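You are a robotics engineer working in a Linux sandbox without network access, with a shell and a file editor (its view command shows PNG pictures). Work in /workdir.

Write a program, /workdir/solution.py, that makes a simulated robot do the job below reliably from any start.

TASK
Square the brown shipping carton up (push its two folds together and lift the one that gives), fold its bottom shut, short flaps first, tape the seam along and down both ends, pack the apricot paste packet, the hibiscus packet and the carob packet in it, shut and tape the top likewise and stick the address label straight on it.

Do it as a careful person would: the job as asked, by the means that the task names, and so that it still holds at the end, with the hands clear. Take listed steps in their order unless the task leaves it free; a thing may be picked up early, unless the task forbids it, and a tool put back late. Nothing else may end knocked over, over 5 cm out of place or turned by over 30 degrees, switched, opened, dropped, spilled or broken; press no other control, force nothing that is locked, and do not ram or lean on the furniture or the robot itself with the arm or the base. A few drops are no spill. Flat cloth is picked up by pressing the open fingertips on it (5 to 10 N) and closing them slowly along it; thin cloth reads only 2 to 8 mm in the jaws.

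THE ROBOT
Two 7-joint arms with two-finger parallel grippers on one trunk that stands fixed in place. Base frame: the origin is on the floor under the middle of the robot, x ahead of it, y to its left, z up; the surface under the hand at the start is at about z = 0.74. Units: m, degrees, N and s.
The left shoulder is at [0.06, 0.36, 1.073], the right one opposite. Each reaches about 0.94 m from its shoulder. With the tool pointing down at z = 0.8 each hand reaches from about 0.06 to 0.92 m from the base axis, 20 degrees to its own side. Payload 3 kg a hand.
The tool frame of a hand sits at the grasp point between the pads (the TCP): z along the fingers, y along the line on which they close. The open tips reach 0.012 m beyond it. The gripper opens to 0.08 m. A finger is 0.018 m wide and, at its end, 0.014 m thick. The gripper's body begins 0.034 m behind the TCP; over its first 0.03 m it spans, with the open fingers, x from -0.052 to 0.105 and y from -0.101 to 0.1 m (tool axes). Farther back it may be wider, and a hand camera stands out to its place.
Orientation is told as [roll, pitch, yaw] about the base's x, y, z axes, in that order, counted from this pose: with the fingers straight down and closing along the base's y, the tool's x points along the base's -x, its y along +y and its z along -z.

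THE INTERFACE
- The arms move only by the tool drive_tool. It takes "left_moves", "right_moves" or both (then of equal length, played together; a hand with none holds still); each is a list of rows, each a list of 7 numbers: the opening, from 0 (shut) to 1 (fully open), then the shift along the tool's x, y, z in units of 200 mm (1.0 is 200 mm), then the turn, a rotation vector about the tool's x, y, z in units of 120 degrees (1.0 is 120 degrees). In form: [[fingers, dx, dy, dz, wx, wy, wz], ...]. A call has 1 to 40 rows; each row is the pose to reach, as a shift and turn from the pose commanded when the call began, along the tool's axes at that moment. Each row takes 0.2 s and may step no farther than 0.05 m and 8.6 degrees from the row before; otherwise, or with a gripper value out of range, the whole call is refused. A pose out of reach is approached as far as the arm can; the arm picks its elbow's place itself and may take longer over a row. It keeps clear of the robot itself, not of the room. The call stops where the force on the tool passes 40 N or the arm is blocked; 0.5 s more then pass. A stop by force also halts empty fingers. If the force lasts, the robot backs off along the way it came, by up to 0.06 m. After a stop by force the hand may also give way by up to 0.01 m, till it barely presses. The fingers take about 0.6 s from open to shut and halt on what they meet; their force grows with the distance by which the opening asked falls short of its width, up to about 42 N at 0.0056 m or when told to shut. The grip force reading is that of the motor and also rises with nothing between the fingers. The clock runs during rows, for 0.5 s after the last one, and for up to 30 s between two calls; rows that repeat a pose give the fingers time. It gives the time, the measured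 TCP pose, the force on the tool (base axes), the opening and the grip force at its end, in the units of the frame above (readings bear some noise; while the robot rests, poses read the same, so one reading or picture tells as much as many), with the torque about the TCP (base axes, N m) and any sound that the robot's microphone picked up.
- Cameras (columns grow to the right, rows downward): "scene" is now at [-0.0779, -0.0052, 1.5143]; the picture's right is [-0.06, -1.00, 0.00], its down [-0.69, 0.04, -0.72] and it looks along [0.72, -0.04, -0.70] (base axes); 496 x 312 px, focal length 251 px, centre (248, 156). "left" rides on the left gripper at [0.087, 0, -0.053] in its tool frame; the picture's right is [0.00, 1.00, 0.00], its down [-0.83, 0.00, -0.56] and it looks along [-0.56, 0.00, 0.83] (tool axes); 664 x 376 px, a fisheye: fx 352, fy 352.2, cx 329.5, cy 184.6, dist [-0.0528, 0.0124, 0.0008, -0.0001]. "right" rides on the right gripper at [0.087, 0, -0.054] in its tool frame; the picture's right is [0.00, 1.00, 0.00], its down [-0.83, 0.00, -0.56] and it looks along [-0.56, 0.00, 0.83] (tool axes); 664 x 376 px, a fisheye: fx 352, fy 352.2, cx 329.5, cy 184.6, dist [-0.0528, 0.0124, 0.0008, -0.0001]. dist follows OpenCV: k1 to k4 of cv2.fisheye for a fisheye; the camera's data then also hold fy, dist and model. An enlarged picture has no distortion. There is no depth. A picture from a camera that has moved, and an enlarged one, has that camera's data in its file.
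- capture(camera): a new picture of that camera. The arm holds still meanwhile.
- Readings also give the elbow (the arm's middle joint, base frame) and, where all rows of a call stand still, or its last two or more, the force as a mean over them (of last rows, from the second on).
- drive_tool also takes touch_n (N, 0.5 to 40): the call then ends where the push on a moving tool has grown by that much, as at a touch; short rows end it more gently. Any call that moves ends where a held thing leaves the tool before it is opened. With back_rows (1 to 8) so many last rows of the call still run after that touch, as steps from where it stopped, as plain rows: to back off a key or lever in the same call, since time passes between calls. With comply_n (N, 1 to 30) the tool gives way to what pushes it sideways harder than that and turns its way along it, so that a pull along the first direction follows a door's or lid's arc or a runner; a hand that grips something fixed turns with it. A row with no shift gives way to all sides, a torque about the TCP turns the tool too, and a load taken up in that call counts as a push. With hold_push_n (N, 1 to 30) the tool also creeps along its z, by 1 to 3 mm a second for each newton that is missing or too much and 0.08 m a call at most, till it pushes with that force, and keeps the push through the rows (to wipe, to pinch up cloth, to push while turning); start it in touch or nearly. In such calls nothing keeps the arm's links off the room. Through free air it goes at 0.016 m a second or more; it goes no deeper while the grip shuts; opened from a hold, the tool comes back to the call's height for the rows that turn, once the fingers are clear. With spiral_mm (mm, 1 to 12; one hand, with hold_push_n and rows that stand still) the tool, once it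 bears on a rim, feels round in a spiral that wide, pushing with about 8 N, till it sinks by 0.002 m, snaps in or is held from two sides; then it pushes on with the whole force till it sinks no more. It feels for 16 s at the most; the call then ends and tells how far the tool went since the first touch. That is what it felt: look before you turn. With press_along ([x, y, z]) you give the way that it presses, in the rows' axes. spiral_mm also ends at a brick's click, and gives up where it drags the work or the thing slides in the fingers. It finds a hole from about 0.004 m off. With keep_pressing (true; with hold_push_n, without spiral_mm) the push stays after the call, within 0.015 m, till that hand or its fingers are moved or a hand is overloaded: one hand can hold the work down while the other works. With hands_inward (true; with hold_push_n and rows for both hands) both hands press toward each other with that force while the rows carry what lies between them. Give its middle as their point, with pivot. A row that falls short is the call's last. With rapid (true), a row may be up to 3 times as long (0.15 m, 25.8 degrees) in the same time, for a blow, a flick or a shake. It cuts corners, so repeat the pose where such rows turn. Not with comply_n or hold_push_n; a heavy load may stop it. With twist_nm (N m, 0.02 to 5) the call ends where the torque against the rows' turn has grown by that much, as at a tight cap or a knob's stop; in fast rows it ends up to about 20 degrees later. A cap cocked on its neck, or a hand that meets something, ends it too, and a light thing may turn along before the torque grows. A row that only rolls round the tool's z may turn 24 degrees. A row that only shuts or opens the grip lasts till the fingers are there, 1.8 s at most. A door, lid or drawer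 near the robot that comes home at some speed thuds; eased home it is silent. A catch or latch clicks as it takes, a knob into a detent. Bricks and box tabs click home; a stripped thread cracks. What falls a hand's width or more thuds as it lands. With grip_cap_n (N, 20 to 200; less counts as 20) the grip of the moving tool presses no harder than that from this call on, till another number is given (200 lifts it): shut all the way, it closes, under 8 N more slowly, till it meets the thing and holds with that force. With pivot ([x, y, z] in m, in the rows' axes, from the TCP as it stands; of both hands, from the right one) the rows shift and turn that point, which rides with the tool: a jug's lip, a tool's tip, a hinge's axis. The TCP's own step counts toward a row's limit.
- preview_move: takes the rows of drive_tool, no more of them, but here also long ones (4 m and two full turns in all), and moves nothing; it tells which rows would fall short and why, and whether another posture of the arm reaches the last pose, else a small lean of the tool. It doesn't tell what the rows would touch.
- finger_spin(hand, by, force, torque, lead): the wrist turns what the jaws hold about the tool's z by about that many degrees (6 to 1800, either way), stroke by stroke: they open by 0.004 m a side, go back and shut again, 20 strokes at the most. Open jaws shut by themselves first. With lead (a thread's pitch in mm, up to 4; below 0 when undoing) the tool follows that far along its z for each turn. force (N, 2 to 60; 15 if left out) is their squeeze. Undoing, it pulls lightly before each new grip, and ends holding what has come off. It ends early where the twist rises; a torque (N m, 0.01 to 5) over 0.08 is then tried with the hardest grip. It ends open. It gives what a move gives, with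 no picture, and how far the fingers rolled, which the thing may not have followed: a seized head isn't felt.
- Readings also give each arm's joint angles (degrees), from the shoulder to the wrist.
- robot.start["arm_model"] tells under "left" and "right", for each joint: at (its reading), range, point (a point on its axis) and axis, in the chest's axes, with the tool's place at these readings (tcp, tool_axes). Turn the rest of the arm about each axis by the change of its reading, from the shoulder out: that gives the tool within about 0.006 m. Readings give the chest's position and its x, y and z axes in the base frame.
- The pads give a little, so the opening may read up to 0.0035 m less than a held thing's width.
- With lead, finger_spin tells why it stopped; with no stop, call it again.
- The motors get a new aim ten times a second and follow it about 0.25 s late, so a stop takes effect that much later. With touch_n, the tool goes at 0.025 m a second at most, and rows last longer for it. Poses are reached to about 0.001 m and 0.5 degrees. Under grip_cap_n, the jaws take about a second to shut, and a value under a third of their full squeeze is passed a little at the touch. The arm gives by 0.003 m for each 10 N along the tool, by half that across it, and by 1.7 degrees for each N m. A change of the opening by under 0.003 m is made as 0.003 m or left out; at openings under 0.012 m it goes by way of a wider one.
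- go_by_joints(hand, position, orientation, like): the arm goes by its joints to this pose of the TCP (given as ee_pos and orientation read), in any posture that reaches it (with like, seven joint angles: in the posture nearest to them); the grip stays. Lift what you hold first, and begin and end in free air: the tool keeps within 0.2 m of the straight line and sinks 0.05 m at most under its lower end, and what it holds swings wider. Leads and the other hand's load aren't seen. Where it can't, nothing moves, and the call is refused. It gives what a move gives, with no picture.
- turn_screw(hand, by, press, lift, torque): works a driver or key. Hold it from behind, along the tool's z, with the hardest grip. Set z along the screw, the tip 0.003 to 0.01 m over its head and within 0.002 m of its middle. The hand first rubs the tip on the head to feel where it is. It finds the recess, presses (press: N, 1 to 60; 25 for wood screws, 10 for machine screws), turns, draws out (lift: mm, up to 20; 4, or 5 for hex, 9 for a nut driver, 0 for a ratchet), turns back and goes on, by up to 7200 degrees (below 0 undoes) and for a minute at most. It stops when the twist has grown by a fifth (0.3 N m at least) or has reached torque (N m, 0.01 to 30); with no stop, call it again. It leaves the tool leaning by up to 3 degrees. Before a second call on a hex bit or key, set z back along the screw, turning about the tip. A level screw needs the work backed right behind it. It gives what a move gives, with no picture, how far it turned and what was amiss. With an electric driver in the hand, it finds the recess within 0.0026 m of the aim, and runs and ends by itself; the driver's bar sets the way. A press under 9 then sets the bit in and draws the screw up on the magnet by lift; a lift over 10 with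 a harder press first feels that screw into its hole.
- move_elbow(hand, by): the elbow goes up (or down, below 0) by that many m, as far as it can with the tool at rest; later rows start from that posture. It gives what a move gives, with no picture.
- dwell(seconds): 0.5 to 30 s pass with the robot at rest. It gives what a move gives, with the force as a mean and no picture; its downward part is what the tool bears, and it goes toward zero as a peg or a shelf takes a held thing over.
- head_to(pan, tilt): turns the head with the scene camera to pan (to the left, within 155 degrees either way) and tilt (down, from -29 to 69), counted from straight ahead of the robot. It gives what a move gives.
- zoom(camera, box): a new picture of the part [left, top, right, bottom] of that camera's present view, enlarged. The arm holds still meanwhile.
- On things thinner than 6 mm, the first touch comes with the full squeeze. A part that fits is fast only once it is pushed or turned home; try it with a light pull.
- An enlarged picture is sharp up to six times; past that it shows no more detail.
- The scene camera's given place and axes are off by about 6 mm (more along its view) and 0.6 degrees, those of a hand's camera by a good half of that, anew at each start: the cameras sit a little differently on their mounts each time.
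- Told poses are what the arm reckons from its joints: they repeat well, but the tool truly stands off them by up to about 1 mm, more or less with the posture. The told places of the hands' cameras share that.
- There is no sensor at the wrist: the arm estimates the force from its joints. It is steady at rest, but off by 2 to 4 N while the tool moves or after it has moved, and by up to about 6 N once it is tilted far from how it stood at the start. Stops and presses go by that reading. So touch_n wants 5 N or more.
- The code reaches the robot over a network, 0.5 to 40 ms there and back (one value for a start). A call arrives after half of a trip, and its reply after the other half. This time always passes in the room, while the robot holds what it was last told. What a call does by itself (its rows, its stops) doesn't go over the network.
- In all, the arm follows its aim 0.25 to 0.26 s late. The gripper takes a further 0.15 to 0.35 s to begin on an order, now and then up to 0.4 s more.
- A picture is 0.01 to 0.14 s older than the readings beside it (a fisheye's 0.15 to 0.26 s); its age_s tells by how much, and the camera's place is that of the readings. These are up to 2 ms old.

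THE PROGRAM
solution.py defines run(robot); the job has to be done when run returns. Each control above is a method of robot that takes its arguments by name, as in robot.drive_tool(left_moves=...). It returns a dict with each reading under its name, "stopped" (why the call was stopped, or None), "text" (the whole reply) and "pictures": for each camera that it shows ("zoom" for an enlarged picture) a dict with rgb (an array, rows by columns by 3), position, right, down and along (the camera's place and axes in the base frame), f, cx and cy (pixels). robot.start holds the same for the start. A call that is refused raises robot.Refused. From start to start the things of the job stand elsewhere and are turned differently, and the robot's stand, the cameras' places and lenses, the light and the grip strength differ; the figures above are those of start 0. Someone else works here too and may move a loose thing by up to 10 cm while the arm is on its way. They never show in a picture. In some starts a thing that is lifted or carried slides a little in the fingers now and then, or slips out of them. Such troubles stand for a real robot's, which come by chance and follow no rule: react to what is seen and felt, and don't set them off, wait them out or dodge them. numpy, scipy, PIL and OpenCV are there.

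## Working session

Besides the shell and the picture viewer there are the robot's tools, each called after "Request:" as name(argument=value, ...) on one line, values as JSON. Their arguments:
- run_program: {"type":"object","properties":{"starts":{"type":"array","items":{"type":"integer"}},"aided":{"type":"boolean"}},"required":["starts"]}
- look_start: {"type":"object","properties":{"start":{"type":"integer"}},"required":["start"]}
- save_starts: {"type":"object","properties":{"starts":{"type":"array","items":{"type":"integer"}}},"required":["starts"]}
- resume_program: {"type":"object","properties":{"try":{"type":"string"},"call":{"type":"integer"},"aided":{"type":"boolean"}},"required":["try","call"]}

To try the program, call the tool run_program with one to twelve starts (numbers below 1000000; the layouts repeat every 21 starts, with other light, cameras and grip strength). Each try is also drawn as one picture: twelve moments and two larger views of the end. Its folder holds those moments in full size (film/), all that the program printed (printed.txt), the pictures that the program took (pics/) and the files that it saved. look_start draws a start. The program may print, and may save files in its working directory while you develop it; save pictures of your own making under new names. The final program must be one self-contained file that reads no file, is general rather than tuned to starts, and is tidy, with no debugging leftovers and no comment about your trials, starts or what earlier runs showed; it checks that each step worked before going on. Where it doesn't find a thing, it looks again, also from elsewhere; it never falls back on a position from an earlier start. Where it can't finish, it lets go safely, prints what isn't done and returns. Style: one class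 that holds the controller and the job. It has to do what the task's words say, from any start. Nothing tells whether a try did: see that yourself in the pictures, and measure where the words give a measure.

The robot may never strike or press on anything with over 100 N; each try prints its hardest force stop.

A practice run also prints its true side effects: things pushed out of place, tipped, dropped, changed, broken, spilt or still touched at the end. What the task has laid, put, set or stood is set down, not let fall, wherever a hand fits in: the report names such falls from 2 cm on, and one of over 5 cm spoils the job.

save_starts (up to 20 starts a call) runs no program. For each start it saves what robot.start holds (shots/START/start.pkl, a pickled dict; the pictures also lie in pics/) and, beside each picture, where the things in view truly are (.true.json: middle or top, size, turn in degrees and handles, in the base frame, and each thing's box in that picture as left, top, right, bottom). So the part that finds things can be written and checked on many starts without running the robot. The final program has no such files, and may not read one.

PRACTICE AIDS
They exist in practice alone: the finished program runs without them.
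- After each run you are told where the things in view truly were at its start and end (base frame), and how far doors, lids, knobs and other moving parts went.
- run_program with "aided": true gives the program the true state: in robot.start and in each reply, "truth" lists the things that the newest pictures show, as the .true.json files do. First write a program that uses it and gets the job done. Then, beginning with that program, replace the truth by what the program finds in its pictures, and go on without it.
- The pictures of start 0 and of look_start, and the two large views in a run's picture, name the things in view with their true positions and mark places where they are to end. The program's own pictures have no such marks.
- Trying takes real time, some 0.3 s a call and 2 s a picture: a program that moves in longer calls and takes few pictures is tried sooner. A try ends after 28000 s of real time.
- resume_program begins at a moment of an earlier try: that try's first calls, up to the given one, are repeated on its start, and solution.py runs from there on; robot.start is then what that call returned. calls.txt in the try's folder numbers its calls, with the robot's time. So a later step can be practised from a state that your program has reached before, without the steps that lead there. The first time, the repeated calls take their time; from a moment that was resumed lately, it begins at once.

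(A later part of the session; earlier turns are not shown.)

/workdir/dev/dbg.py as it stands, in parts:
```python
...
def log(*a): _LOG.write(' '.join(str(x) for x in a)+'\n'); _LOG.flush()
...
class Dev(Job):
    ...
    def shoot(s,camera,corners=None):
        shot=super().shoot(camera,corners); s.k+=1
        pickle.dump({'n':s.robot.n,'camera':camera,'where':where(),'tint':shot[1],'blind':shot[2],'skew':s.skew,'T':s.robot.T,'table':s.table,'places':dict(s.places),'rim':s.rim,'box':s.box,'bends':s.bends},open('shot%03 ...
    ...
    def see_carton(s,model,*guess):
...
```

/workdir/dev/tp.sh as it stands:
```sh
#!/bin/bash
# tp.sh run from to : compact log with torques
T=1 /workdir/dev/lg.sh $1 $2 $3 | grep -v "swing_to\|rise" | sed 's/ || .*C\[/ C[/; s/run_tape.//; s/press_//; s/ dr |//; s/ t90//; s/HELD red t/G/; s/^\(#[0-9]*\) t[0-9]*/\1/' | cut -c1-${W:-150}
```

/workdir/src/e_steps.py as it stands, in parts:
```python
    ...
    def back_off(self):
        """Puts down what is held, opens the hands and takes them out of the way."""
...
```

Request:
run_program(starts=[1,2,5,7,9,16], aided=true)

```text
start 1: the program ran to its end; ended at 337 s after 146 calls; force stops 0; side effects: parcel right is still touched; parcel back is still touched; parcel left is still touched; picture: runs/065_start1/film.png
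truly, at the start (base frame, m): brown shipping carton middle [0.64, 0.334, 0.742], turned 55.0 degrees; apricot paste packet middle [0.452, 0.559, 0.759], turned -117.0 degrees; brown shipping carton inside top [0.677, 0.308, 0.813], turned 55.0 degrees; hibiscus packet middle [0.376, 0.597, 0.764], turned -117.0 degrees; carob packet middle [0.3, 0.635, 0.762], turned -117.0 degrees; address label middle [0.802, 0.165, 0.815], turned -59.0 degrees; packet tray middle [0.376, 0.597, 0.746], turned 153.0 degrees; brown shipping carton left top flap middle [0.553, 0.352, 0.748], turned to 0.0 degrees (shut 90.0, open 0.0); brown shipping carton front top flap middle [0.57, 0.383, 0.742], turned to 0.0 degrees (shut 90.0, open 0.0); brown shipping carton back top flap middle [0.649, 0.498, 0.751], turned to 0.0 degrees (shut 90.0, open 0.0); brown shipping carton left wall middle [0.62, 0.305, 0.748], turned to 2.0 degrees (shut 90.0, open 0.0); brown shipping carton left bottom flap middle [0.688, 0.258, 0.748], turned to 0.0 degrees (shut 90.0, open 0.0); red tape gun middle [0.501, 0.777, 0.769], turned -51.0 degrees; label feeder middle [0.825, 0.178, 0.777], turned -59.0 degrees; brown shipping carton back wall middle [0.72, 0.449, 0.751], turned to 178.0 degrees (shut 90.0, open 0.0)
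truly, at the end (base frame, m): brown shipping carton middle [0.601, 0.229, 0.742], turned 51.0 degrees; apricot paste packet middle [0.451, 0.559, 0.759], turned -117.0 degrees; brown shipping carton inside top [0.635, 0.201, 0.813], turned 51.0 degrees; hibiscus packet middle [0.376, 0.597, 0.764], turned -117.0 degrees; carob packet middle [0.3, 0.635, 0.762], turned -117.0 degrees; address label middle [0.803, 0.165, 0.815], turned -59.0 degrees; brown shipping carton left wall middle [0.579, 0.201, 0.748], turned to 2.0 degrees (shut 90.0, open 0.0); brown shipping carton left bottom flap middle [0.643, 0.15, 0.748], turned to -0.7 degrees (shut 90.0, open 0.0); brown shipping carton left top flap middle [0.514, 0.253, 0.748], turned to 0.0 degrees (shut 90.0, open 0.0); brown shipping carton front bottom flap middle [0.668, 0.175, 0.742], turned to 0.5 degrees (shut 90.0, open 0.0); brown shipping carton front top flap middle [0.533, 0.283, 0.742], turned to 0.2 degrees (shut 90.0, open 0.0); brown shipping carton back wall middle [0.688, 0.338, 0.751], turned to 178.0 degrees (shut 90.0, open 0.0); brown shipping carton back bottom flap middle [0.755, 0.284, 0.751], turned to 0.0 degrees (shut 90.0, open 0.0); brown shipping carton back top flap middle [0.621, 0.392, 0.75], turned to 0.2 degrees (shut 90.0, open 0.0); label feeder middle [0.825, 0.178, 0.777], turned -59.0 degrees; parcel leaflet middle [0.808, 0.749, 0.873], turned -45.0 degrees
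truly, parts that move: brown shipping carton left top flap turns from 90 (shut) to 0 (open) degrees: 0 at the start, 0 to 0 on the way, 0 at the end; brown shipping carton front top flap turns from 90 (shut) to 0 (open) degrees: 0 at the start, 0 to 0.2 on the way, 0.2 at the end; brown shipping carton back top flap turns from 90 (shut) to 0 (open) degrees: 0 at the start, 0 to 0.2 on the way, 0.2 at the end; brown shipping carton left wall turns from 90 (shut) to 0 (open) degrees: 2 at the start, 2 to 2 on the way, 2 at the end; brown shipping carton left bottom flap turns from 90 (shut) to 0 (open) degrees: 0 at the start, -0.8 to 0 on the way, -0.7 at the end; brown shipping carton back wall turns from 90 (shut) to 0 (open) degrees: 178 at the start, 178 to 178 on the way, 178 at the end; brown shipping carton front bottom flap turns from 90 (shut) to 0 (open) degrees: 0 at the start, 0 to 0.9 on the way, 0.5 at the end; brown shipping carton back bottom flap turns from 90 (shut) to 0 (open) degrees: 0 at the start, 0 to 0 on the way, 0 at the end
Could not square the carton up: the hands did not meet the carton's folds
Could not square the carton up: the hands did not meet the carton's folds
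GAVE UP 3 square the carton up the hands did not meet the carton's folds

start 2: the program ran to its end; ended at 775 s after 407 calls; force stops 2, the hardest at 48 N; side effects: apricot paste packet was let fall 3 cm into its place; picture: runs/065_start2/film.png
truly, at the start (base frame, m): brown shipping carton middle [0.753, 0.003, 0.742], turned -89.0 degrees; apricot paste packet middle [0.663, 0.355, 0.759], turned 5.0 degrees; brown shipping carton inside top [0.708, 0.002, 0.813], turned -89.0 degrees; hibiscus packet middle [0.67, 0.27, 0.764], turned 5.0 degrees; carob packet middle [0.677, 0.185, 0.762], turned 5.0 degrees; address label middle [0.703, -0.332, 0.815], turned -114.0 degrees; packet tray middle [0.67, 0.27, 0.746], turned -85.0 degrees; brown shipping carton back bottom flap middle [0.669, -0.138, 0.751], turned to 0.0 degrees (shut 90.0, open 0.0); label feeder middle [0.727, -0.342, 0.777], turned -114.0 degrees; brown shipping carton back wall middle [0.755, -0.137, 0.751], turned to 178.0 degrees (shut 90.0, open 0.0); brown shipping carton front bottom flap middle [0.666, 0.002, 0.742], turned to 0.0 degrees (shut 90.0, open 0.0); brown shipping carton left bottom flap middle [0.67, 0.037, 0.748], turned to 0.0 degrees (shut 90.0, open 0.0); red tape gun middle [0.871, 0.351, 0.769], turned -93.0 degrees; brown shipping carton left wall middle [0.752, 0.038, 0.748], turned to 2.0 degrees (shut 90.0, open 0.0); brown shipping carton back top flap middle [0.841, -0.135, 0.751], turned to 0.0 degrees (shut 90.0, open 0.0); brown shipping carton left top flap middle [0.834, 0.04, 0.748], turned to 0.0 degrees (shut 90.0, open 0.0)
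truly, at the end (base frame, m): brown shipping carton middle [0.736, 0.03, 0.792], turned -80.0 degrees; apricot paste packet middle [0.687, -0.044, 0.762], turned -169.0 degrees; hibiscus packet middle [0.675, 0.009, 0.764], turned -170.0 degrees; carob packet middle [0.678, 0.188, 0.762], turned 4.0 degrees; address label middle [0.703, -0.332, 0.815], turned -114.0 degrees; brown shipping carton left top flap middle [0.638, 0.154, 0.843], turned to -84.0 degrees (shut 90.0, open 0.0); brown shipping carton back top flap middle [0.573, -0.006, 0.871], turned to -38.9 degrees (shut 90.0, open 0.0); brown shipping carton right top flap middle [0.684, -0.088, 0.875], turned to 5.4 degrees (shut 90.0, open 0.0); brown shipping carton left wall middle [0.646, 0.119, 0.792], turned to 87.3 degrees (shut 90.0, open 0.0); brown shipping carton right wall middle [0.684, -0.091, 0.792], turned to 87.3 degrees (shut 90.0, open 0.0); packet tray middle [0.67, 0.27, 0.746], turned -85.0 degrees; brown shipping carton back wall middle [0.595, -0.002, 0.792], turned to 92.7 degrees (shut 90.0, open 0.0); label feeder middle [0.727, -0.342, 0.777], turned -114.0 degrees
truly, parts that move: brown shipping carton back bottom flap turns from 90 (shut) to 0 (open) degrees: 0 at the start, -1.5 to 90.3 on the way, 90 at the end; brown shipping carton back wall turns from 90 (shut) to 0 (open) degrees: 178 at the start, 45 to 178 on the way, 92.7 at the end; brown shipping carton front bottom flap turns from 90 (shut) to 0 (open) degrees: 0 at the start, -2 to 90.4 on the way, 90 at the end; brown shipping carton left bottom flap turns from 90 (shut) to 0 (open) degrees: 0 at the start, 0 to 145.6 on the way, 89.7 at the end; brown shipping carton left wall turns from 90 (shut) to 0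 (open) degrees: 2 at the start, 2 to 135 on the way, 87.3 at the end; brown shipping carton back top flap turns from 90 (shut) to 0 (open) degrees: 0 at the start, -87.4 to 1.8 on the way, -38.9 at the end; brown shipping carton left top flap turns from 90 (shut) to 0 (open) degrees: 0 at the start, -153 to 0 on the way, -84 at the end; brown shipping carton right bottom flap turns from 90 (shut) to 0 (open) degrees: -0 at the start, -0 to 150.7 on the way, 89.7 at the end
Could not pack the apricot paste packet: stopped in row 7 (left hand): the held thing left the tool; the commanded pose is now the measured one
Could not pack the carob packet: stopped in row 10 (left hand): the force on the tool passed its limit at 48 N (the readings are from after the stop); the commanded pose is now the measured one
Could not fold the top's short flaps: stopped in row 25 (left hand): the force on the tool passed its limit at 45 N (the readings are from after the stop); the commanded pose is now the measured one
Could not fold the top's short flaps: the carton does not have the shape that it should
GAVE UP 14 fold the top's short flaps the carton does not have the shape that it should

start 5: the program ran to its end; ended at 520 s after 299 calls; force stops 1, the hardest at 41 N; side effects: parcel gun on the floor; picture: runs/065_start5/film.png
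truly, at the start (base frame, m): brown shipping carton middle [0.738, -0.023, 0.742], turned -84.0 degrees; apricot paste packet middle [0.712, 0.246, 0.759], turned 171.0 degrees; brown shipping carton inside top [0.693, -0.028, 0.813], turned -84.0 degrees; hibiscus packet middle [0.726, 0.33, 0.764], turned 171.0 degrees; carob packet middle [0.739, 0.414, 0.762], turned 171.0 degrees; address label middle [0.686, -0.373, 0.815], turned -62.0 degrees; brown shipping carton back bottom flap middle [0.665, -0.171, 0.751], turned to 0.0 degrees (shut 90.0, open 0.0); brown shipping carton front bottom flap middle [0.652, -0.032, 0.742], turned to 0.0 degrees (shut 90.0, open 0.0); brown shipping carton left bottom flap middle [0.652, 0.003, 0.748], turned to 0.0 degrees (shut 90.0, open 0.0); brown shipping carton back wall middle [0.751, -0.163, 0.751], turned to 178.0 degrees (shut 90.0, open 0.0); brown shipping carton left wall middle [0.734, 0.012, 0.748], turned to 2.0 degrees (shut 90.0, open 0.0); packet tray middle [0.726, 0.33, 0.746], turned 81.0 degrees; label feeder middle [0.709, -0.36, 0.777], turned -62.0 degrees; brown shipping carton back top flap middle [0.837, -0.154, 0.751], turned to 0.0 degrees (shut 90.0, open 0.0); brown shipping carton front top flap middle [0.823, -0.015, 0.742], turned to 0.0 degrees (shut 90.0, open 0.0); brown shipping carton left top flap middle [0.816, 0.02, 0.748], turned to 0.0 degrees (shut 90.0, open 0.0)
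truly, at the end (base frame, m): brown shipping carton middle [0.683, 0.058, 0.861], turned -151.0 degrees; apricot paste packet middle [0.712, 0.246, 0.759], turned 171.0 degrees; brown shipping carton inside top [0.718, -0.004, 0.906], turned -151.0 degrees; hibiscus packet middle [0.726, 0.33, 0.764], turned 171.0 degrees; carob packet middle [0.739, 0.414, 0.762], turned 171.0 degrees; address label middle [0.686, -0.373, 0.815], turned -62.0 degrees; brown shipping carton right bottom flap middle [0.653, -0.042, 0.908], turned to 89.8 degrees (shut 90.0, open 0.0); brown shipping carton right wall middle [0.621, -0.058, 0.861], turned to 87.2 degrees (shut 90.0, open 0.0); brown shipping carton front bottom flap middle [0.697, 0.033, 0.934], turned to 53.2 degrees (shut 90.0, open 0.0); brown shipping carton back bottom flap middle [0.733, -0.045, 0.934], turned to 53.2 degrees (shut 90.0, open 0.0); label feeder middle [0.709, -0.36, 0.777], turned -62.0 degrees; brown shipping carton back wall middle [0.747, -0.07, 0.861], turned to 92.8 degrees (shut 90.0, open 0.0); brown shipping carton right top flap middle [0.621, -0.058, 0.779], turned to -0.0 degrees (shut 90.0, open 0.0)
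truly, parts that move: brown shipping carton back bottom flap turns from 90 (shut) to 0 (open) degrees: 0 at the start, 0 to 90.3 on the way, 53.2 at the end; brown shipping carton front bottom flap turns from 90 (shut) to 0 (open) degrees: 0 at the start, -0.5 to 90.3 on the way, 53.2 at the end; brown shipping carton left bottom flap turns from 90 (shut) to 0 (open) degrees: 0 at the start, 0 to 145.7 on the way, 89 at the end; brown shipping carton back wall turns from 90 (shut) to 0 (open) degrees: 178 at the start, 45 to 178 on the way, 92.8 at the end; brown shipping carton left wall turns from 90 (shut) to 0 (open) degrees: 2 at the start, 2 to 135 on the way, 87.2 at the end; brown shipping carton back top flap turns from 90 (shut) to 0 (open) degrees: 0 at the start, 0 to 3.1 on the way, 0.9 at the end; brown shipping carton front top flap turns from 90 (shut) to 0 (open) degrees: 0 at the start, 0 to 1.1 on the way, 1 at the end; brown shipping carton left top flap turns from 90 (shut) to 0 (open) degrees: 0 at the start, 0 to 0.1 on the way, 0.1 at the end
Could not tape the bottom: the tape did not catch
Could not tape the bottom: not found: tape gun
GAVE UP 7 tape the bottom not found: tape gun

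start 7: the program ran to its end; ended at 1035 s after 528 calls; force stops 0; side effects: none; picture: runs/065_start7/film.png
truly, at the start (base frame, m): brown shipping carton middle [0.732, -0.013, 0.742], turned -94.0 degrees; apricot paste packet middle [0.681, 0.27, 0.759], turned -172.0 degrees; brown shipping carton inside top [0.687, -0.01, 0.813], turned -94.0 degrees; hibiscus packet middle [0.669, 0.355, 0.764], turned -172.0 degrees; carob packet middle [0.657, 0.439, 0.762], turned -172.0 degrees; address label middle [0.648, -0.387, 0.815], turned -105.0 degrees; brown shipping carton back bottom flap middle [0.636, -0.147, 0.751], turned to 0.0 degrees (shut 90.0, open 0.0); brown shipping carton back wall middle [0.722, -0.153, 0.751], turned to 178.0 degrees (shut 90.0, open 0.0); brown shipping carton back top flap middle [0.808, -0.158, 0.751], turned to 0.0 degrees (shut 90.0, open 0.0); brown shipping carton front bottom flap middle [0.646, -0.007, 0.742], turned to 0.0 degrees (shut 90.0, open 0.0); brown shipping carton left bottom flap middle [0.652, 0.028, 0.748], turned to 0.0 degrees (shut 90.0, open 0.0); brown shipping carton left wall middle [0.734, 0.022, 0.748], turned to 2.0 degrees (shut 90.0, open 0.0); label feeder middle [0.674, -0.393, 0.777], turned -105.0 degrees; brown shipping carton front top flap middle [0.818, -0.019, 0.742], turned to 0.0 degrees (shut 90.0, open 0.0); brown shipping carton left top flap middle [0.816, 0.016, 0.748], turned to 0.0 degrees (shut 90.0, open 0.0); packet tray middle [0.669, 0.355, 0.746], turned 98.0 degrees
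truly, at the end (base frame, m): brown shipping carton middle [0.66, 0.094, 0.792], turned 22.0 degrees; address label middle [0.7, -0.003, 0.845], turned -69.0 degrees; brown shipping carton front top flap middle [0.673, 0.061, 0.843], turned to 90.3 degrees (shut 90.0, open 0.0); brown shipping carton left top flap middle [0.623, 0.002, 0.839], turned to 90.0 degrees (shut 90.0, open 0.0); label feeder middle [0.674, -0.393, 0.777], turned -105.0 degrees; brown shipping carton left wall middle [0.59, -0.012, 0.792], turned to 88.2 degrees (shut 90.0, open 0.0); packet tray middle [0.669, 0.355, 0.746], turned 98.0 degrees; brown shipping carton back top flap middle [0.705, -0.004, 0.843], turned to 90.3 degrees (shut 90.0, open 0.0)
truly, parts that move: brown shipping carton back bottom flap turns from 90 (shut) to 0 (open) degrees: 0 at the start, 0 to 90.3 on the way, 90 at the end; brown shipping carton back wall turns from 90 (shut) to 0 (open) degrees: 178 at the start, 45 to 178 on the way, 91.8 at the end; brown shipping carton back top flap turns from 90 (shut) to 0 (open) degrees: 0 at the start, -88.3 to 90.3 on the way, 90.3 at the end; brown shipping carton front bottom flap turns from 90 (shut) to 0 (open) degrees: 0 at the start, -0.8 to 90.3 on the way, 90 at the end; brown shipping carton left bottom flap turns from 90 (shut) to 0 (open) degrees: 0 at the start, 0 to 143.7 on the way, 89.7 at the end; brown shipping carton left wall turns from 90 (shut) to 0 (open) degrees: 2 at the start, 2 to 135 on the way, 88.2 at the end; brown shipping carton front top flap turns from 90 (shut) to 0 (open) degrees: 0 at the start, -87 to 90.3 on the way, 90.3 at the end; brown shipping carton left top flap turns from 90 (shut) to 0 (open) degrees: 0 at the start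, -88.3 to 141.6 on the way, 90 at the end
The carton is packed, taped and labelled.

start 9: the program ran to its end; ended at 240 s after 107 calls; force stops 3, the hardest at 40 N; side effects: parcel label feed is still touched; picture: runs/065_start9/film.png
truly, at the start (base frame, m): brown shipping carton middle [0.692, 0.012, 0.742], turned -103.0 degrees; apricot paste packet middle [0.7, 0.395, 0.759], turned -10.0 degrees; brown shipping carton inside top [0.648, 0.022, 0.813], turned -103.0 degrees; hibiscus packet middle [0.686, 0.311, 0.764], turned -10.0 degrees; carob packet middle [0.671, 0.227, 0.762], turned -10.0 degrees; address label middle [0.713, -0.324, 0.815], turned -76.0 degrees; brown shipping carton right bottom flap middle [0.571, -0.14, 0.744], turned to -0.0 degrees (shut 90.0, open 0.0); brown shipping carton back bottom flap middle [0.576, -0.105, 0.751], turned to 0.0 degrees (shut 90.0, open 0.0); brown shipping carton back wall middle [0.66, -0.125, 0.751], turned to 178.0 degrees (shut 90.0, open 0.0); label feeder middle [0.738, -0.318, 0.777], turned -76.0 degrees; brown shipping carton back top flap middle [0.744, -0.144, 0.751], turned to 0.0 degrees (shut 90.0, open 0.0); packet tray middle [0.686, 0.311, 0.746], turned -100.0 degrees; brown shipping carton left bottom flap middle [0.62, 0.065, 0.748], turned to 0.0 degrees (shut 90.0, open 0.0); brown shipping carton front bottom flap middle [0.608, 0.031, 0.742], turned to 0.0 degrees (shut 90.0, open 0.0); brown shipping carton left wall middle [0.7, 0.046, 0.748], turned to 2.0 degrees (shut 90.0, open 0.0); brown shipping carton front top flap middle [0.776, -0.008, 0.742], turned to 0.0 degrees (shut 90.0, open 0.0)
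truly, at the end (base frame, m): apricot paste packet middle [0.7, 0.396, 0.759], turned -10.0 degrees; brown shipping carton inside top [0.675, 0.058, 0.813], turned -114.0 degrees; hibiscus packet middle [0.686, 0.312, 0.764], turned -10.0 degrees; carob packet middle [0.671, 0.228, 0.762], turned -10.0 degrees; address label middle [0.713, -0.324, 0.815], turned -76.0 degrees; brown shipping carton left wall middle [0.73, 0.072, 0.748], turned to 2.0 degrees (shut 90.0, open 0.0); brown shipping carton right wall middle [0.645, -0.12, 0.744], turned to 2.0 degrees (shut 90.0, open 0.0); brown shipping carton left bottom flap middle [0.655, 0.105, 0.748], turned to 0.0 degrees (shut 90.0, open 0.0); brown shipping carton left top flap middle [0.806, 0.039, 0.748], turned to 0.0 degrees (shut 90.0, open 0.0); brown shipping carton right top flap middle [0.721, -0.153, 0.744], turned to -0.0 degrees (shut 90.0, open 0.0); brown shipping carton right bottom flap middle [0.57, -0.087, 0.744], turned to -0.0 degrees (shut 90.0, open 0.0); brown shipping carton back wall middle [0.66, -0.088, 0.751], turned to 178.0 degrees (shut 90.0, open 0.0); brown shipping carton front bottom flap middle [0.637, 0.075, 0.742], turned to 0.1 degrees (shut 90.0, open 0.0); brown shipping carton front top flap middle [0.795, 0.005, 0.742], turned to 0.1 degrees (shut 90.0, open 0.0); brown shipping carton back top flap middle [0.739, -0.123, 0.751], turned to 0.0 degrees (shut 90.0, open 0.0); brown shipping carton back bottom flap middle [0.581, -0.053, 0.751], turned to 0.0 degrees (shut 90.0, open 0.0)
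truly, parts that move: brown shipping carton right bottom flap turns from 90 (shut) to 0 (open) degrees: -0 at the start, -0 to -0 on the way, -0 at the end; brown shipping carton back bottom flap turns from 90 (shut) to 0 (open) degrees: 0 at the start, 0 to 0 on the way, 0 at the end; brown shipping carton back wall turns from 90 (shut) to 0 (open) degrees: 178 at the start, 178 to 178 on the way, 178 at the end; brown shipping carton back top flap turns from 90 (shut) to 0 (open) degrees: 0 at the start, 0 to 0 on the way, 0 at the end; brown shipping carton left bottom flap turns from 90 (shut) to 0 (open) degrees: 0 at the start, 0 to 0 on the way, 0 at the end; brown shipping carton front bottom flap turns from 90 (shut) to 0 (open) degrees: 0 at the start, 0 to 0.2 on the way, 0.1 at the end; brown shipping carton left wall turns from 90 (shut) to 0 (open) degrees: 2 at the start, 2 to 2 on the way, 2 at the end; brown shipping carton front top flap turns from 90 (shut) to 0 (open) degrees: 0 at the start, 0 to 0.1 on the way, 0.1 at the end
Could not square the carton up: stopped in row 5 (right hand): the force on the tool passed its limit at 40 N (the readings are from after the stop); the commanded pose is now the measured one
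Could not square the carton up: stopped in row 6 (right hand): the force on the tool passed its limit at 40 N (the readings are from after the stop); the commanded pose is now the measured one
GAVE UP 3 square the carton up stopped in row 6 (right hand): the force on the tool passed its limit at 40 N (the readings are from after the stop); the commanded pose is now the measured one

start 16: the program ran to its end; ended at 1096 s after 545 calls; force stops 0; side effects: parcel label is still touched; picture: runs/065_start16/film.png
truly, at the start (base frame, m): brown shipping carton middle [0.587, 0.387, 0.742], turned -44.0 degrees; apricot paste packet middle [0.299, 0.68, 0.759], turned 39.0 degrees; brown shipping carton inside top [0.555, 0.355, 0.813], turned -44.0 degrees; hibiscus packet middle [0.353, 0.614, 0.764], turned 39.0 degrees; carob packet middle [0.407, 0.548, 0.762], turned 39.0 degrees; address label middle [0.802, 0.111, 0.815], turned -32.0 degrees; brown shipping carton left bottom flap middle [0.504, 0.353, 0.748], turned to 0.0 degrees (shut 90.0, open 0.0); brown shipping carton front bottom flap middle [0.526, 0.325, 0.742], turned to 0.0 degrees (shut 90.0, open 0.0); brown shipping carton left wall middle [0.561, 0.412, 0.748], turned to 2.0 degrees (shut 90.0, open 0.0); packet tray middle [0.353, 0.614, 0.746], turned -51.0 degrees; brown shipping carton left top flap middle [0.619, 0.471, 0.748], turned to 0.0 degrees (shut 90.0, open 0.0); brown shipping carton front top flap middle [0.647, 0.449, 0.742], turned to 0.0 degrees (shut 90.0, open 0.0); brown shipping carton back bottom flap middle [0.626, 0.228, 0.751], turned to 0.0 degrees (shut 90.0, open 0.0); brown shipping carton right bottom flap middle [0.654,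 0.206, 0.744], turned to -0.0 degrees (shut 90.0, open 0.0); brown shipping carton back wall middle [0.687, 0.289, 0.751], turned to 178.0 degrees (shut 90.0, open 0.0); red tape gun middle [0.484, 0.776, 0.769], turned -45.0 degrees
truly, at the end (base frame, m): brown shipping carton middle [0.592, 0.425, 0.792], turned -1.0 degrees; address label middle [0.411, -0.107, 1.062], turned -6.0 degrees; packet tray middle [0.353, 0.614, 0.746], turned -51.0 degrees; brown shipping carton left top flap middle [0.523, 0.356, 0.839], turned to 90.2 degrees (shut 90.0, open 0.0); brown shipping carton front top flap middle [0.591, 0.389, 0.843], turned to 90.3 degrees (shut 90.0, open 0.0); red tape gun middle [0.487, 0.775, 0.769], turned -42.0 degrees; brown shipping carton left wall middle [0.487, 0.354, 0.792], turned to 87.3 degrees (shut 90.0, open 0.0); brown shipping carton back top flap middle [0.597, 0.317, 0.843], turned to 90.3 degrees (shut 90.0, open 0.0)
truly, parts that move: brown shipping carton left bottom flap turns from 90 (shut) to 0 (open) degrees: 0 at the start, 0 to 160 on the way, 89.7 at the end; brown shipping carton front bottom flap turns from 90 (shut) to 0 (open) degrees: 0 at the start, -3.5 to 90.5 on the way, 90 at the end; brown shipping carton left wall turns from 90 (shut) to 0 (open) degrees: 2 at the start, 2 to 135 on the way, 87.3 at the end; brown shipping carton left top flap turns from 90 (shut) to 0 (open) degrees: 0 at the start, -88.6 to 149.5 on the way, 90.2 at the end; brown shipping carton front top flap turns from 90 (shut) to 0 (open) degrees: 0 at the start, -88.1 to 90.5 on the way, 90.3 at the end; brown shipping carton back bottom flap turns from 90 (shut) to 0 (open) degrees: 0 at the start, -1.5 to 90.4 on the way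, 90 at the end; brown shipping carton right bottom flap turns from 90 (shut) to 0 (open) degrees: -0 at the start, -0 to 140.9 on the way, 89.7 at the end; brown shipping carton back wall turns from 90 (shut) to 0 (open) degrees: 178 at the start, 45 to 178 on the way, 92.7 at the end
Could not stick the label on: the right hand fell short of its goal
Could not stick the label on: not found: label
GAVE UP 17 stick the label on not found: label
```

```bash
cd /workdir; cat > dev/lg.sh <<'E'
#!/bin/bash
# lg.sh run from to : calls from..to without pictures and free moves (A=1 all), joint angles with Q=1, torques with T=1, flaps with P=1
awk -v a=$2 -v b=${3:-9999} '/^#/{n=substr($1,2)+0} n>=a && n<=b' /workdir/runs/$1/log.txt | grep -v " dw ||.*shoot\|shoot.* dw\| ca ||\| zo ||" | if [ -z "$A" ]; then grep -v "^#.*\(swing_to\|rise\) "; else cat; fi | sed 's/see_carton.see_carton/see/; s/^\(\S*\) t[0-9]* attempt\./\1 /; s/back_off.back_off/BACK/; s/ dr |//; s/[lrfb]bf=90 //g; s/[lr]w=8[789] //g; s/ t90//; s/; the commanded pose is now the measured one//; s/ (the readings are from after the stop)//; s/, approached as far as the arm can//' | if [ -z "$Q" ]; then sed 's/ q\[[^]]*\]//g'; else cat; fi | if [ -z "$T" ]; then sed 's/ T\[[^]]*\]//g'; else cat; fi | if [ -z "$P" ]; then sed 's/[a-z]*=-\?[0-9]* //g'; else cat; fi | cut -c1-${W:-200}
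E
dev/lg.sh 065_start1 15 100
```

```text
#17 t16 work.attempt.measure_flat.measure_flat.approach L[589 274 1020] F[-0 -0 1] o80.0 || C[640 334 742] y55 t0
#19 t23 work.attempt.measure_flat.measure_flat.approach L[580 492 1019] F[1 -2 0] o80.0 || C[640 334 742] y55 t0
   SEE flat_model 0.87 [664 386] [55] err [-15.7 -5.0 0.1]
   SEE flat_model 0.80 [675 392] [55 -11] err [-5.3 0.5 0.2]
   FLAT [681 392 55] skew [6.6 0.3 11.5] -0.1 err [1.3 0.8 0.1]
STEP 2 find the other things at call 25 t=28
   SPOT label -0.31 [347 619 155] err [-455 454 -56]
   SPOT label 0.62 [801 166 31] err [-1 1 -0]
   SPOT label 0.70 [808 163 32] err [6 -2 1]
   SPOT tape gun 0.63 [529 751 310] err [-0 -1 1]
   SPOT tape gun -0.53 [356 513 250] err [-173 -239 -59]
   SPOT tape gun 0.51 [526 753 314] err [-3 1 5]
   SPOT apricot paste packet 0.10 [451 561 65] err [-1 2 2]
   SPOT apricot paste packet -1.00 False err None
   SPOT apricot paste packet 0.60 [452 561 59] err [-0 2 -4]
   SPOT hibiscus packet 0.40 [369 596 62] err [-7 -1 -1]
   SPOT hibiscus packet 0.49 [359 593 82] err [-17 -4 19]
   SPOT hibiscus packet 0.64 [370 600 66] err [-6 3 3]
   SPOT carob packet 0.72 [295 633 62] err [-5 -2 -1]
   SPOT carob packet 0.61 [293 630 68] err [-7 -5 5]
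   SPOT carob packet -0.38 [526 661 49] err [226 26 -14]
   PLAN bench_cost [617 317 86] [0.5 0.0 0.1 0.3 1.9]
   PLAN dock_cost [605 311 6] [2.4 2.7 2.4 2.6 0.1 0.2]
STEP 3 square the carton up at call 30 t=31
   SEE tube_model 0.72 [685 394] [55 -0] err [4.6 2.7 0.4]
   SEE flat_model 0.80 [682 392] [55] err [1.7 0.8 0.0]
   PLAN squaring_cost [647 326 -129] [2.7 6.1 0.8 3.0]
#33 t76 work.attempt.square_up.lay_out.drag.approach L[404 601 1123] F[-0 -0 -0] o80.0 ||  C[640 334 742] y55 t0
#35 t82 work.attempt.square_up.lay_out.drag.approach L[682 392 781] F[-1 0 0] o80.0 || C[640 334 742] y55 t0
#36 t84 work.attempt.square_up.lay_out.drag L[683 392 764] F[-4 2 16] o79.7 || C[641 334 742] y55 t0
#37 t93 work.attempt.square_up.lay_out.drag L[656 400 764] F[-3 2 17] o80.0 || C[646 318 742] y81 t0
#38 t102 work.attempt.square_up.lay_out.drag L[649 334 764] F[-4 8 15] o79.7 || C[634 251 742] y82 t0
#39 t102 work.attempt.square_up.lay_out.drag L[649 328 764] F[-6 7 15] o79.7 || C[634 246 742] y82 t0
#40 t104 work.attempt.square_up.lay_out.drag L[647 325 796] F[0 -1 -0] o80.0 || C[632 243 742] y82 t0
   SEE flat_model 0.77 [645 312] [81] err [3.2 0.0 -1.1]
#45 t111 work.attempt.square_up.lay_out.drag.approach L[404 601 1123] F[-0 -0 0] o80.0 ||  C[632 243 742] y82 t0
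#47 t118 work.attempt.square_up.lay_out.drag.approach L[644 312 780] F[0 1 1] o80.0 || C[632 243 742] y82 t0
#48 t121 work.attempt.square_up.lay_out.drag L[644 312 764] F[-7 1 16] o80.0 || C[633 243 742] y82 t0
#49 t129 work.attempt.square_up.lay_out.drag L[622 370 764] F[-1 0 17] o79.7 || C[623 296 742] y91 t0
#50 t138 work.attempt.square_up.lay_out.drag L[642 335 764] F[-10 8 20] o80.0 || C[632 262 742] y86 t0
#51 t138 work.attempt.square_up.lay_out.drag L[646 330 764] F[-10 9 20] o80.0 || C[633 258 742] y85 t0
#52 t140 work.attempt.square_up.lay_out.drag L[646 326 795] F[-1 1 -0] o80.0 || C[633 255 742] y85 t0
   SEE flat_model 0.75 [641 325] [-96] err [2.0 0.6 -0.9]
#57 t147 work.attempt.square_up.lay_out.drag.approach L[404 601 1123] F[1 -1 1] o80.0 ||  C[633 255 742] y85 t0
#59 t153 work.attempt.square_up.lay_out.drag.approach L[640 323 783] F[0 -1 1] o80.0 || C[633 255 742] y85 t0
#60 t155 work.attempt.square_up.lay_out.drag L[641 322 766] F[-5 -3 21] o79.7 || C[633 255 742] y85 t0
#61 t161 work.attempt.square_up.lay_out.drag L[645 322 767] F[-4 -4 19] o80.0 || C[604 269 742] y53 t0
#62 t163 work.attempt.square_up.lay_out.drag L[644 324 798] F[2 -1 -0] o80.0 || C[604 270 742] y53 t0
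   SEE flat_model 0.81 [648 326] [-127] err [1.5 -0.2 -0.2]
#66 t171 work.attempt.square_up.approach L[404 601 1123] F[0 -1 -1] o19.8 | R[382 -90 1123] F[0 2 -2] o56.1 ||  C[604 270 742] y53 t0
#70 t180 work.attempt.square_up.approach L[767 482 792] F[2 0 -1] o19.8 | R[529 167 799] F[0 1 2] o56.1 || C[604 270 742] y53 t0
#71 t182 work.attempt.square_up.lower L[765 482 753] F[2 -1 0] o19.8 | R[530 169 759] F[-2 1 -0] o56.1 || C[604 270 742] y53 t0
#72 t184 work.attempt.square_up.squeeze_folds L[754 466 754] F[3 3 -2] o19.8 | R[541 185 760] F[-1 0 2] o56.1 || C[599 265 742] y53 t0
#73 t184 work.attempt.square_up.squeeze_folds L[750 461 754] F[4 2 1] o20.1 | R[545 189 761] F[-1 -1 3] o56.1 || C[596 260 742] y53 t0
#74 t185 work.attempt.square_up.squeeze_folds L[748 458 755] F[5 5 -0] o19.8 | R[548 194 761] F[-2 -3 6] o56.1 || C[593 257 742] y53 t0
#75 t186 work.attempt.square_up.squeeze_folds L[743 453 754] F[6 5 -2] o19.8 | R[551 198 761] F[-2 -2 4] o56.1 || C[588 251 742] y53 t0
#76 t187 work.attempt.square_up.squeeze_folds L[740 448 755] F[6 4 -0] o19.8 | R[555 203 762] F[-4 -2 7] o56.1 || C[585 247 742] y53 t0
#77 t188 work.attempt.square_up.squeeze_folds L[736 445 755] F[8 8 -1] o20.1 | R[559 208 762] F[-4 -2 8] o56.1 || C[582 243 742] y53 t0
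FAILED 3 RuntimeError("the hands did not meet the carton's folds") | squeeze_folds:977 < square_up:989 < f:1429
#78 t191 work.attempt.BACK.wait dw || C[582 243 742] y53 t0
#79 t192 work.attempt.BACK R[559 208 779] F[-2 2 1] o56.1 || C[579 240 742] y53 t0
#80 t194 work.attempt.BACK L[735 442 754] F[1 -0 -1] o48.0 || C[579 240 742] y53 t0
#81 t195 work.attempt.BACK L[735 441 783] F[0 -1 -1] o48.0 || C[579 240 742] y53 t0
#82 t196 work.attempt.BACK R[559 208 779] F[-2 2 1] o56.1 || C[579 240 742] y53 t0
#83 t198 work.attempt.BACK R[556 204 808] F[0 2 1] o56.1 || C[579 240 742] y53 t0
STEP 3 square the carton up at call 88 t=208
   SEE tube_model 0.80 [629 303] [-129 4] err [7.9 7.4 -1.8]
   SEE flat_model 0.81 [624 295] [-128] err [3.2 -0.6 -0.5]
   PLAN squaring_cost [656 318 -129] [0.4 6.0 0.8 3.1]
#91 t224 work.attempt.square_up.lay_out.drag.approach L[404 601 1123] F[1 -1 0] o80.0 ||  C[579 240 742] y53 t0
#93 t230 work.attempt.square_up.lay_out.drag.approach L[624 293 784] F[2 -2 2] o80.0 || C[579 240 742] y53 t0
#94 t233 work.attempt.square_up.lay_out.drag L[624 294 767] F[-4 -1 21] o80.0 || C[579 240 742] y53 t0
#95 t236 work.attempt.square_up.lay_out.drag L[656 314 767] F[-3 -4 16] o80.0 || C[610 261 742] y51 t0
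#96 t238 work.attempt.square_up.lay_out.drag L[655 316 799] F[1 -1 1] o80.0 || C[610 262 742] y51 t0
   SEE flat_model 0.82 [655 317] [-129] err [1.2 0.3 0.3]
#100 t246 work.attempt.square_up.approach L[404 601 1123] F[1 -1 -0] o20.5 | R[382 -90 1123] F[-1 1 -1] o56.1 ||  C[610 262 742] y51 t0
```

View /workdir/runs/065_start1/film.png

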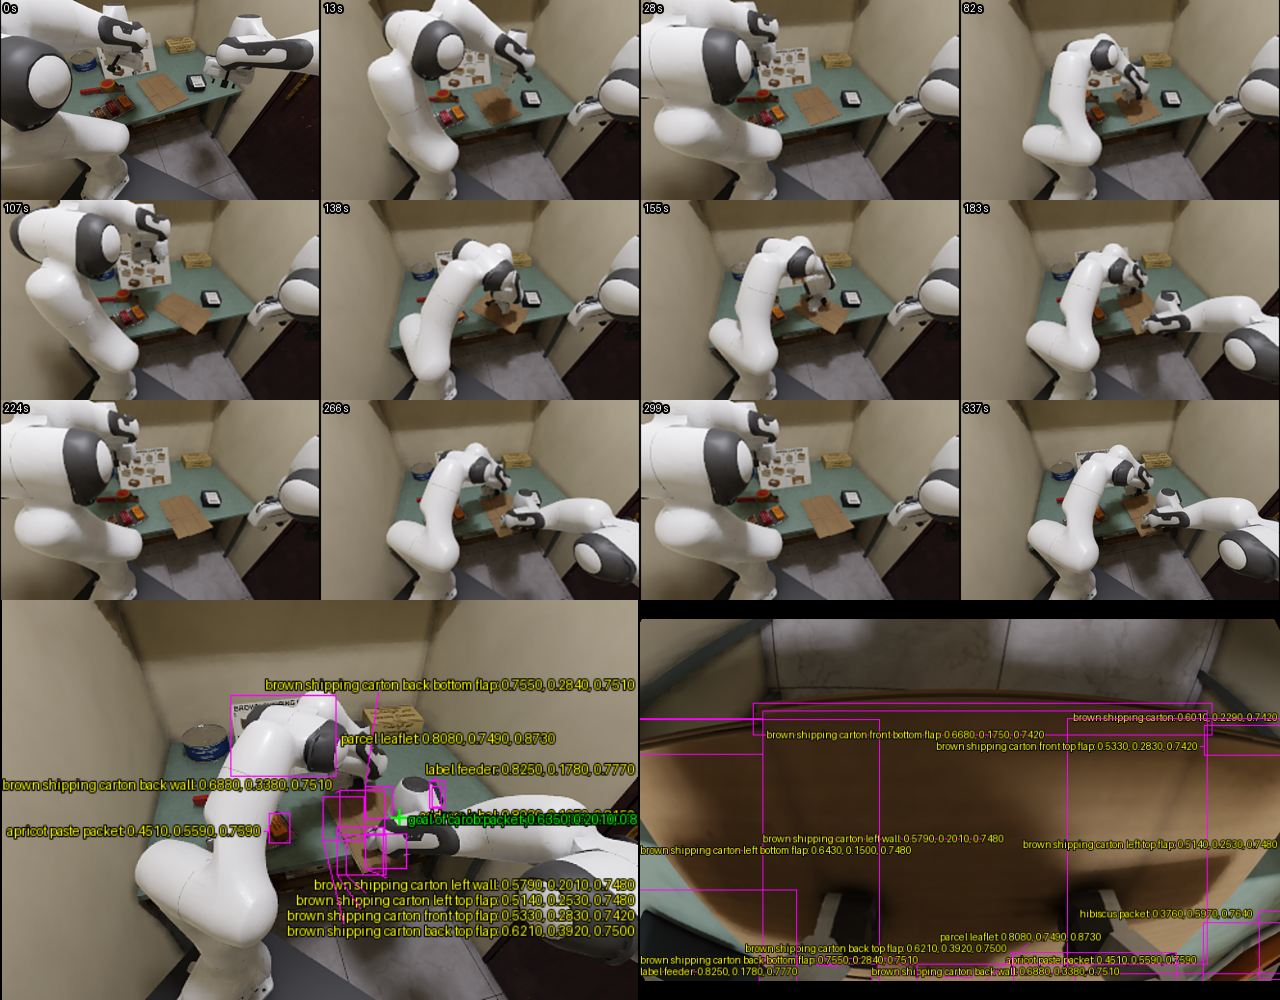

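```bash
cd /workdir && sed -i 's/s\/^\\(\\S\*\\) t\[0-9\]\* attempt\\.\/\\1 \//s\/^\\(\\S*\\) t[0-9]* \\(work.\\)\\?attempt\\.\/\\1 \//' dev/lg.sh && dev/lg.sh 065_start9 24 75 | grep -v SPOT; grep SPOT runs/065_start9/log.txt | grep label
```

```text
   SEE flat_model 0.74 [681 -56] [77] err [4.3 -0.1 0.5]
   SEE flat_model 0.77 [678 -56] [77 3] err [1.9 0.4 0.3]
   FLAT [673 -62 257] skew [-5.3 -6.5 -2.5] -0.4 err [-3.4 -6.1 -0.1]
STEP 2 find the other things at call 25 t=27
   PLAN bench_cost [695 21 90] [0.0 0.0 0.0 6.8 0.3]
   PLAN dock_cost [685 3 24] [0.1 0.3 0.3 0.3 0.3 0.3]
STEP 3 square the carton up at call 30 t=30
   SEE tube_model 0.81 [675 -61] [257 2] err [-1.7 -4.4 -0.4]
   SEE flat_model 0.78 [673 -62] [257] err [-3.4 -6.1 0.2]
   PLAN squaring_cost [686 -27 -116] [0.5 6.7 5.7 0.3]
#33 square_up.lay_out.drag.approach R[466 -251 1123] F[1 -0 0] o79.9 || 
#36 square_up.lay_out.drag.approach R[672 -62 781] F[0 -0 1] o79.9 || lw=2
#37 square_up.lay_out.drag R[673 -62 765] F[-5 -2 17] o79.9 || lw=2
#38 square_up.lay_out.drag R[686 -27 765] F[-7 -4 17] o79.9 || lw=2
#39 square_up.lay_out.drag R[686 -27 796] F[0 -1 0] o79.9 || lw=2
   SEE flat_model 0.81 [686 -28] [-112] err [9.5 28.1 -8.7]
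#44 square_up.lay_out.drag.approach R[466 -252 1123] F[1 -0 1] o79.9 || 
#47 square_up.lay_out.drag.approach R[685 -27 782] F[-0 -1 -0] o79.9 || lw=2
#48 square_up.lay_out.drag R[685 -27 766] F[-6 -4 16] o79.9 || lw=2
#49 square_up.lay_out.drag R[686 -28 765] F[-7 -6 17] o79.9 || lw=2
#50 square_up.lay_out.drag R[685 -26 796] F[0 -1 1] o79.9 || lw=2
   SEE flat_model 0.82 [686 -30] [-113] err [9.6 26.5 -9.5]
#55 square_up.lay_out.drag.approach R[466 -251 1123] F[1 -1 -0] o79.9 || 
#58 square_up.lay_out.drag.approach R[687 -29 782] F[0 0 1] o79.9 || lw=2
#59 square_up.lay_out.drag R[688 -28 765] F[-3 -2 16] o79.9 || lw=2
#60 square_up.lay_out.drag R[688 -28 765] F[-8 -7 18] o79.9 || lw=2
#61 square_up.lay_out.drag R[686 -26 797] F[0 -1 -1] o79.9 || lw=2
   SEE flat_model 0.82 [685 -30] [-113] err [9.0 26.6 -10.3]
#66 square_up.approach L[478 324 1123] F[0 1 -0] o19.8 | R[465 -252 1123] F[2 -1 -0] o56.2 || 
#70 square_up.approach L[764 152 793] F[0 1 -0] o19.8 | R[605 -213 798] F[1 -0 -1] o56.2 || lw=2
#71 square_up.lower L[763 152 773] F[-0 1 -1] o19.8 | R[605 -212 778] F[-0 0 1] o56.2 || lw=2
   NOTE 71 ['stopped in row 5 (right hand): the force on the tool passed its limit at 40 N']
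FAILED 3 RuntimeError('stopped in row 5 (right hand): the force on the tool passed its limit at 40 N') | move:608 < lower:613 < square_up:988 < f:1429
#72 BACK.wait dw || lw=2
#73 BACK R[606 -212 798] F[2 -1 0] o56.2 || lw=2
#74 BACK L[763 152 773] F[-0 0 -2] o47.9 || lw=2
#75 BACK L[763 152 803] F[0 0 -1] o47.9 || lw=2
   SPOT label 0.54 [716 -328 12] err [3 -4 -2]
   SPOT label 0.67 [708 -327 14] err [-5 -3 -0]
   SPOT label 0.69 [710 -332 14] err [-3 -8 0]
```

```bash
cd /workdir && grep -n "FAILED\|STEP 7" runs/065_start5/log.txt | cut -c1-200; W=170 dev/tp.sh 065_start5 115 160
```

```text
189:STEP 7 tape the bottom at call 144 t=312
237:FAILED 7 RuntimeError('the tape did not catch') | run_tape:1241 < tape:1182 < f:1429
252:BACKOFF FAILED RuntimeError('stopped (left hand): the force on the tool passed its limit at 41 N (the readings are from after the stop); the commanded pose is now the measured one')
271:BACKOFF FAILED RuntimeError('stopped in row 2 (right hand): the arm was blocked; the commanded pose is now the measured one')
272:STEP 7 tape the bottom at call 207 t=393
355:FAILED 7 RuntimeError('not found: tape gun') | survey:855 < reach_for:923 < take:1109 < tape:1175 < f:1429
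388:STEP 7 tape the bottom at call 264 t=475
459:FAILED 7 RuntimeError('not found: tape gun') | survey:855 < reach_for:923 < take:1109 < tape:1175 < f:1429
   SEE model 0.70 [725 -22] [92 89 -1] err [1.4 -3.2 -0.4]
STEP 6 fold the bottom's long flaps at call 117 t=251
   SEE model 0.69 [725 -21] [92 98 -0] err [1.4 -2.8 -0.3]
#119 fold_long_flaps.bring.approach L[473 287 1123] F[-0 -2 3] T[0.30 -0.11 0.01] o47.9 C[652 -21 861] y-88
#122 fold_long_flaps.bring.approach L[653 -23 1012] F[1 -2 2] T[0.38 0.09 -0.04] o47.9 C[652 -21 861] y-88
#123 fold_long_flaps.bring L[654 -24 967] F[0 -1 0] T[0.22 0.04 0.01] o47.9 C[652 -21 861] y-88
#124 fold_long_flaps.bring L[654 -24 967] F[0 -1 0] T[0.22 0.03 -0.01] o3.1 C[654 -21 862] y-88
#125 fold_long_flaps.bring L[676 63 967] F[0 -0 3] T[-0.02 0.13 0.02] o3.1 C[678 64 861] y-151
#126 fold_long_flaps.bring L[676 63 966] F[1 0 0] T[0.00 0.21 0.14] o40.1 C[678 64 861] y-151
#127 fold_long_flaps.bring L[676 64 1026] F[-1 -1 1] T[0.20 -0.14 -0.02] o40.1 C[678 64 861] y-151
   SEE model 0.47 [712 -3] [27 115 -2] err [-1.3 -4.0 -1.8]
#132 fold_long_flaps.approach L[474 288 1122] F[-2 -1 -0] T[0.22 -0.33 -0.03] o56.1 | R[474 -287 1123] F[-0 1 -1] T[-0.07 -0.02 0.06] o55.9 C[678 64 861] y-151
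#136 fold_long_flaps.approach L[638 142 938] F[-0 0 3] T[0.44 0.11 0.01] o56.1 | R[785 -146 938] F[-1 3 -0] T[-0.23 -0.02 0.06] o55.9 C[678 64 861] y-151
#137 fold_long_flaps L[702 19 932] F[-3 4 9] T[0.62 -0.15 0.15] o55.9 | R[723 -24 933] F[0 0 4] T[-0.32 -0.03 0.22] o55.9 C[684 59 861] y-153
#138 fold_long_flaps.wait dw C[684 59 861] y-153
#139 fold_long_flaps L[683 54 958] F[-3 1 4] T[0.55 -0.18 0.11] o56.1 | R[741 -59 959] F[-1 4 -0] T[-0.24 -0.12 0.10] o55.9 C[684 58 861] y-153
   SEE model 0.55 [716 -10] [25 105 49] err [-0.9 -3.9 -1.6]
STEP 7 tape the bottom at call 144 t=312
   SEE model 0.55 [715 -10] [25 112 49] err [-1.3 -3.7 -1.8]
#146ape.take.reach_for.approach L[474 287 1123] F[1 0 -0] T[0.03 0.18 -0.01] o56.1 C[684 58 861] y-153
#149ape.take.reach_for.approach L[876 298 853] F[-2 -0 2] T[0.18 -0.08 0.00] o56.1 C[684 58 861] y-153
   SPOT tape gun 0.45 [921 234 275] err [6 0 2]
#152ape.take L[880 301 809] F[-1 1 2] T[0.14 0.05 -0.12] o56.1 C[684 58 861] y-153
#153ape.take L[891 306 776] F[-1 -1 -1] T[0.33 -0.07 0.17] o56.1 C[684 58 861] y-153
#154ape.take L[893 306 781] F[-2 -0 8] T[0.26 -0.08 -0.13] o21.9 C[684 58 861] y-153 G[-38 17 4]g37
#155ape.take L[891 306 866] F[-2 1 -4] T[0.66 -0.10 -0.21] o21.9 C[684 58 861] y-153 G[-38 17 5]g37
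```

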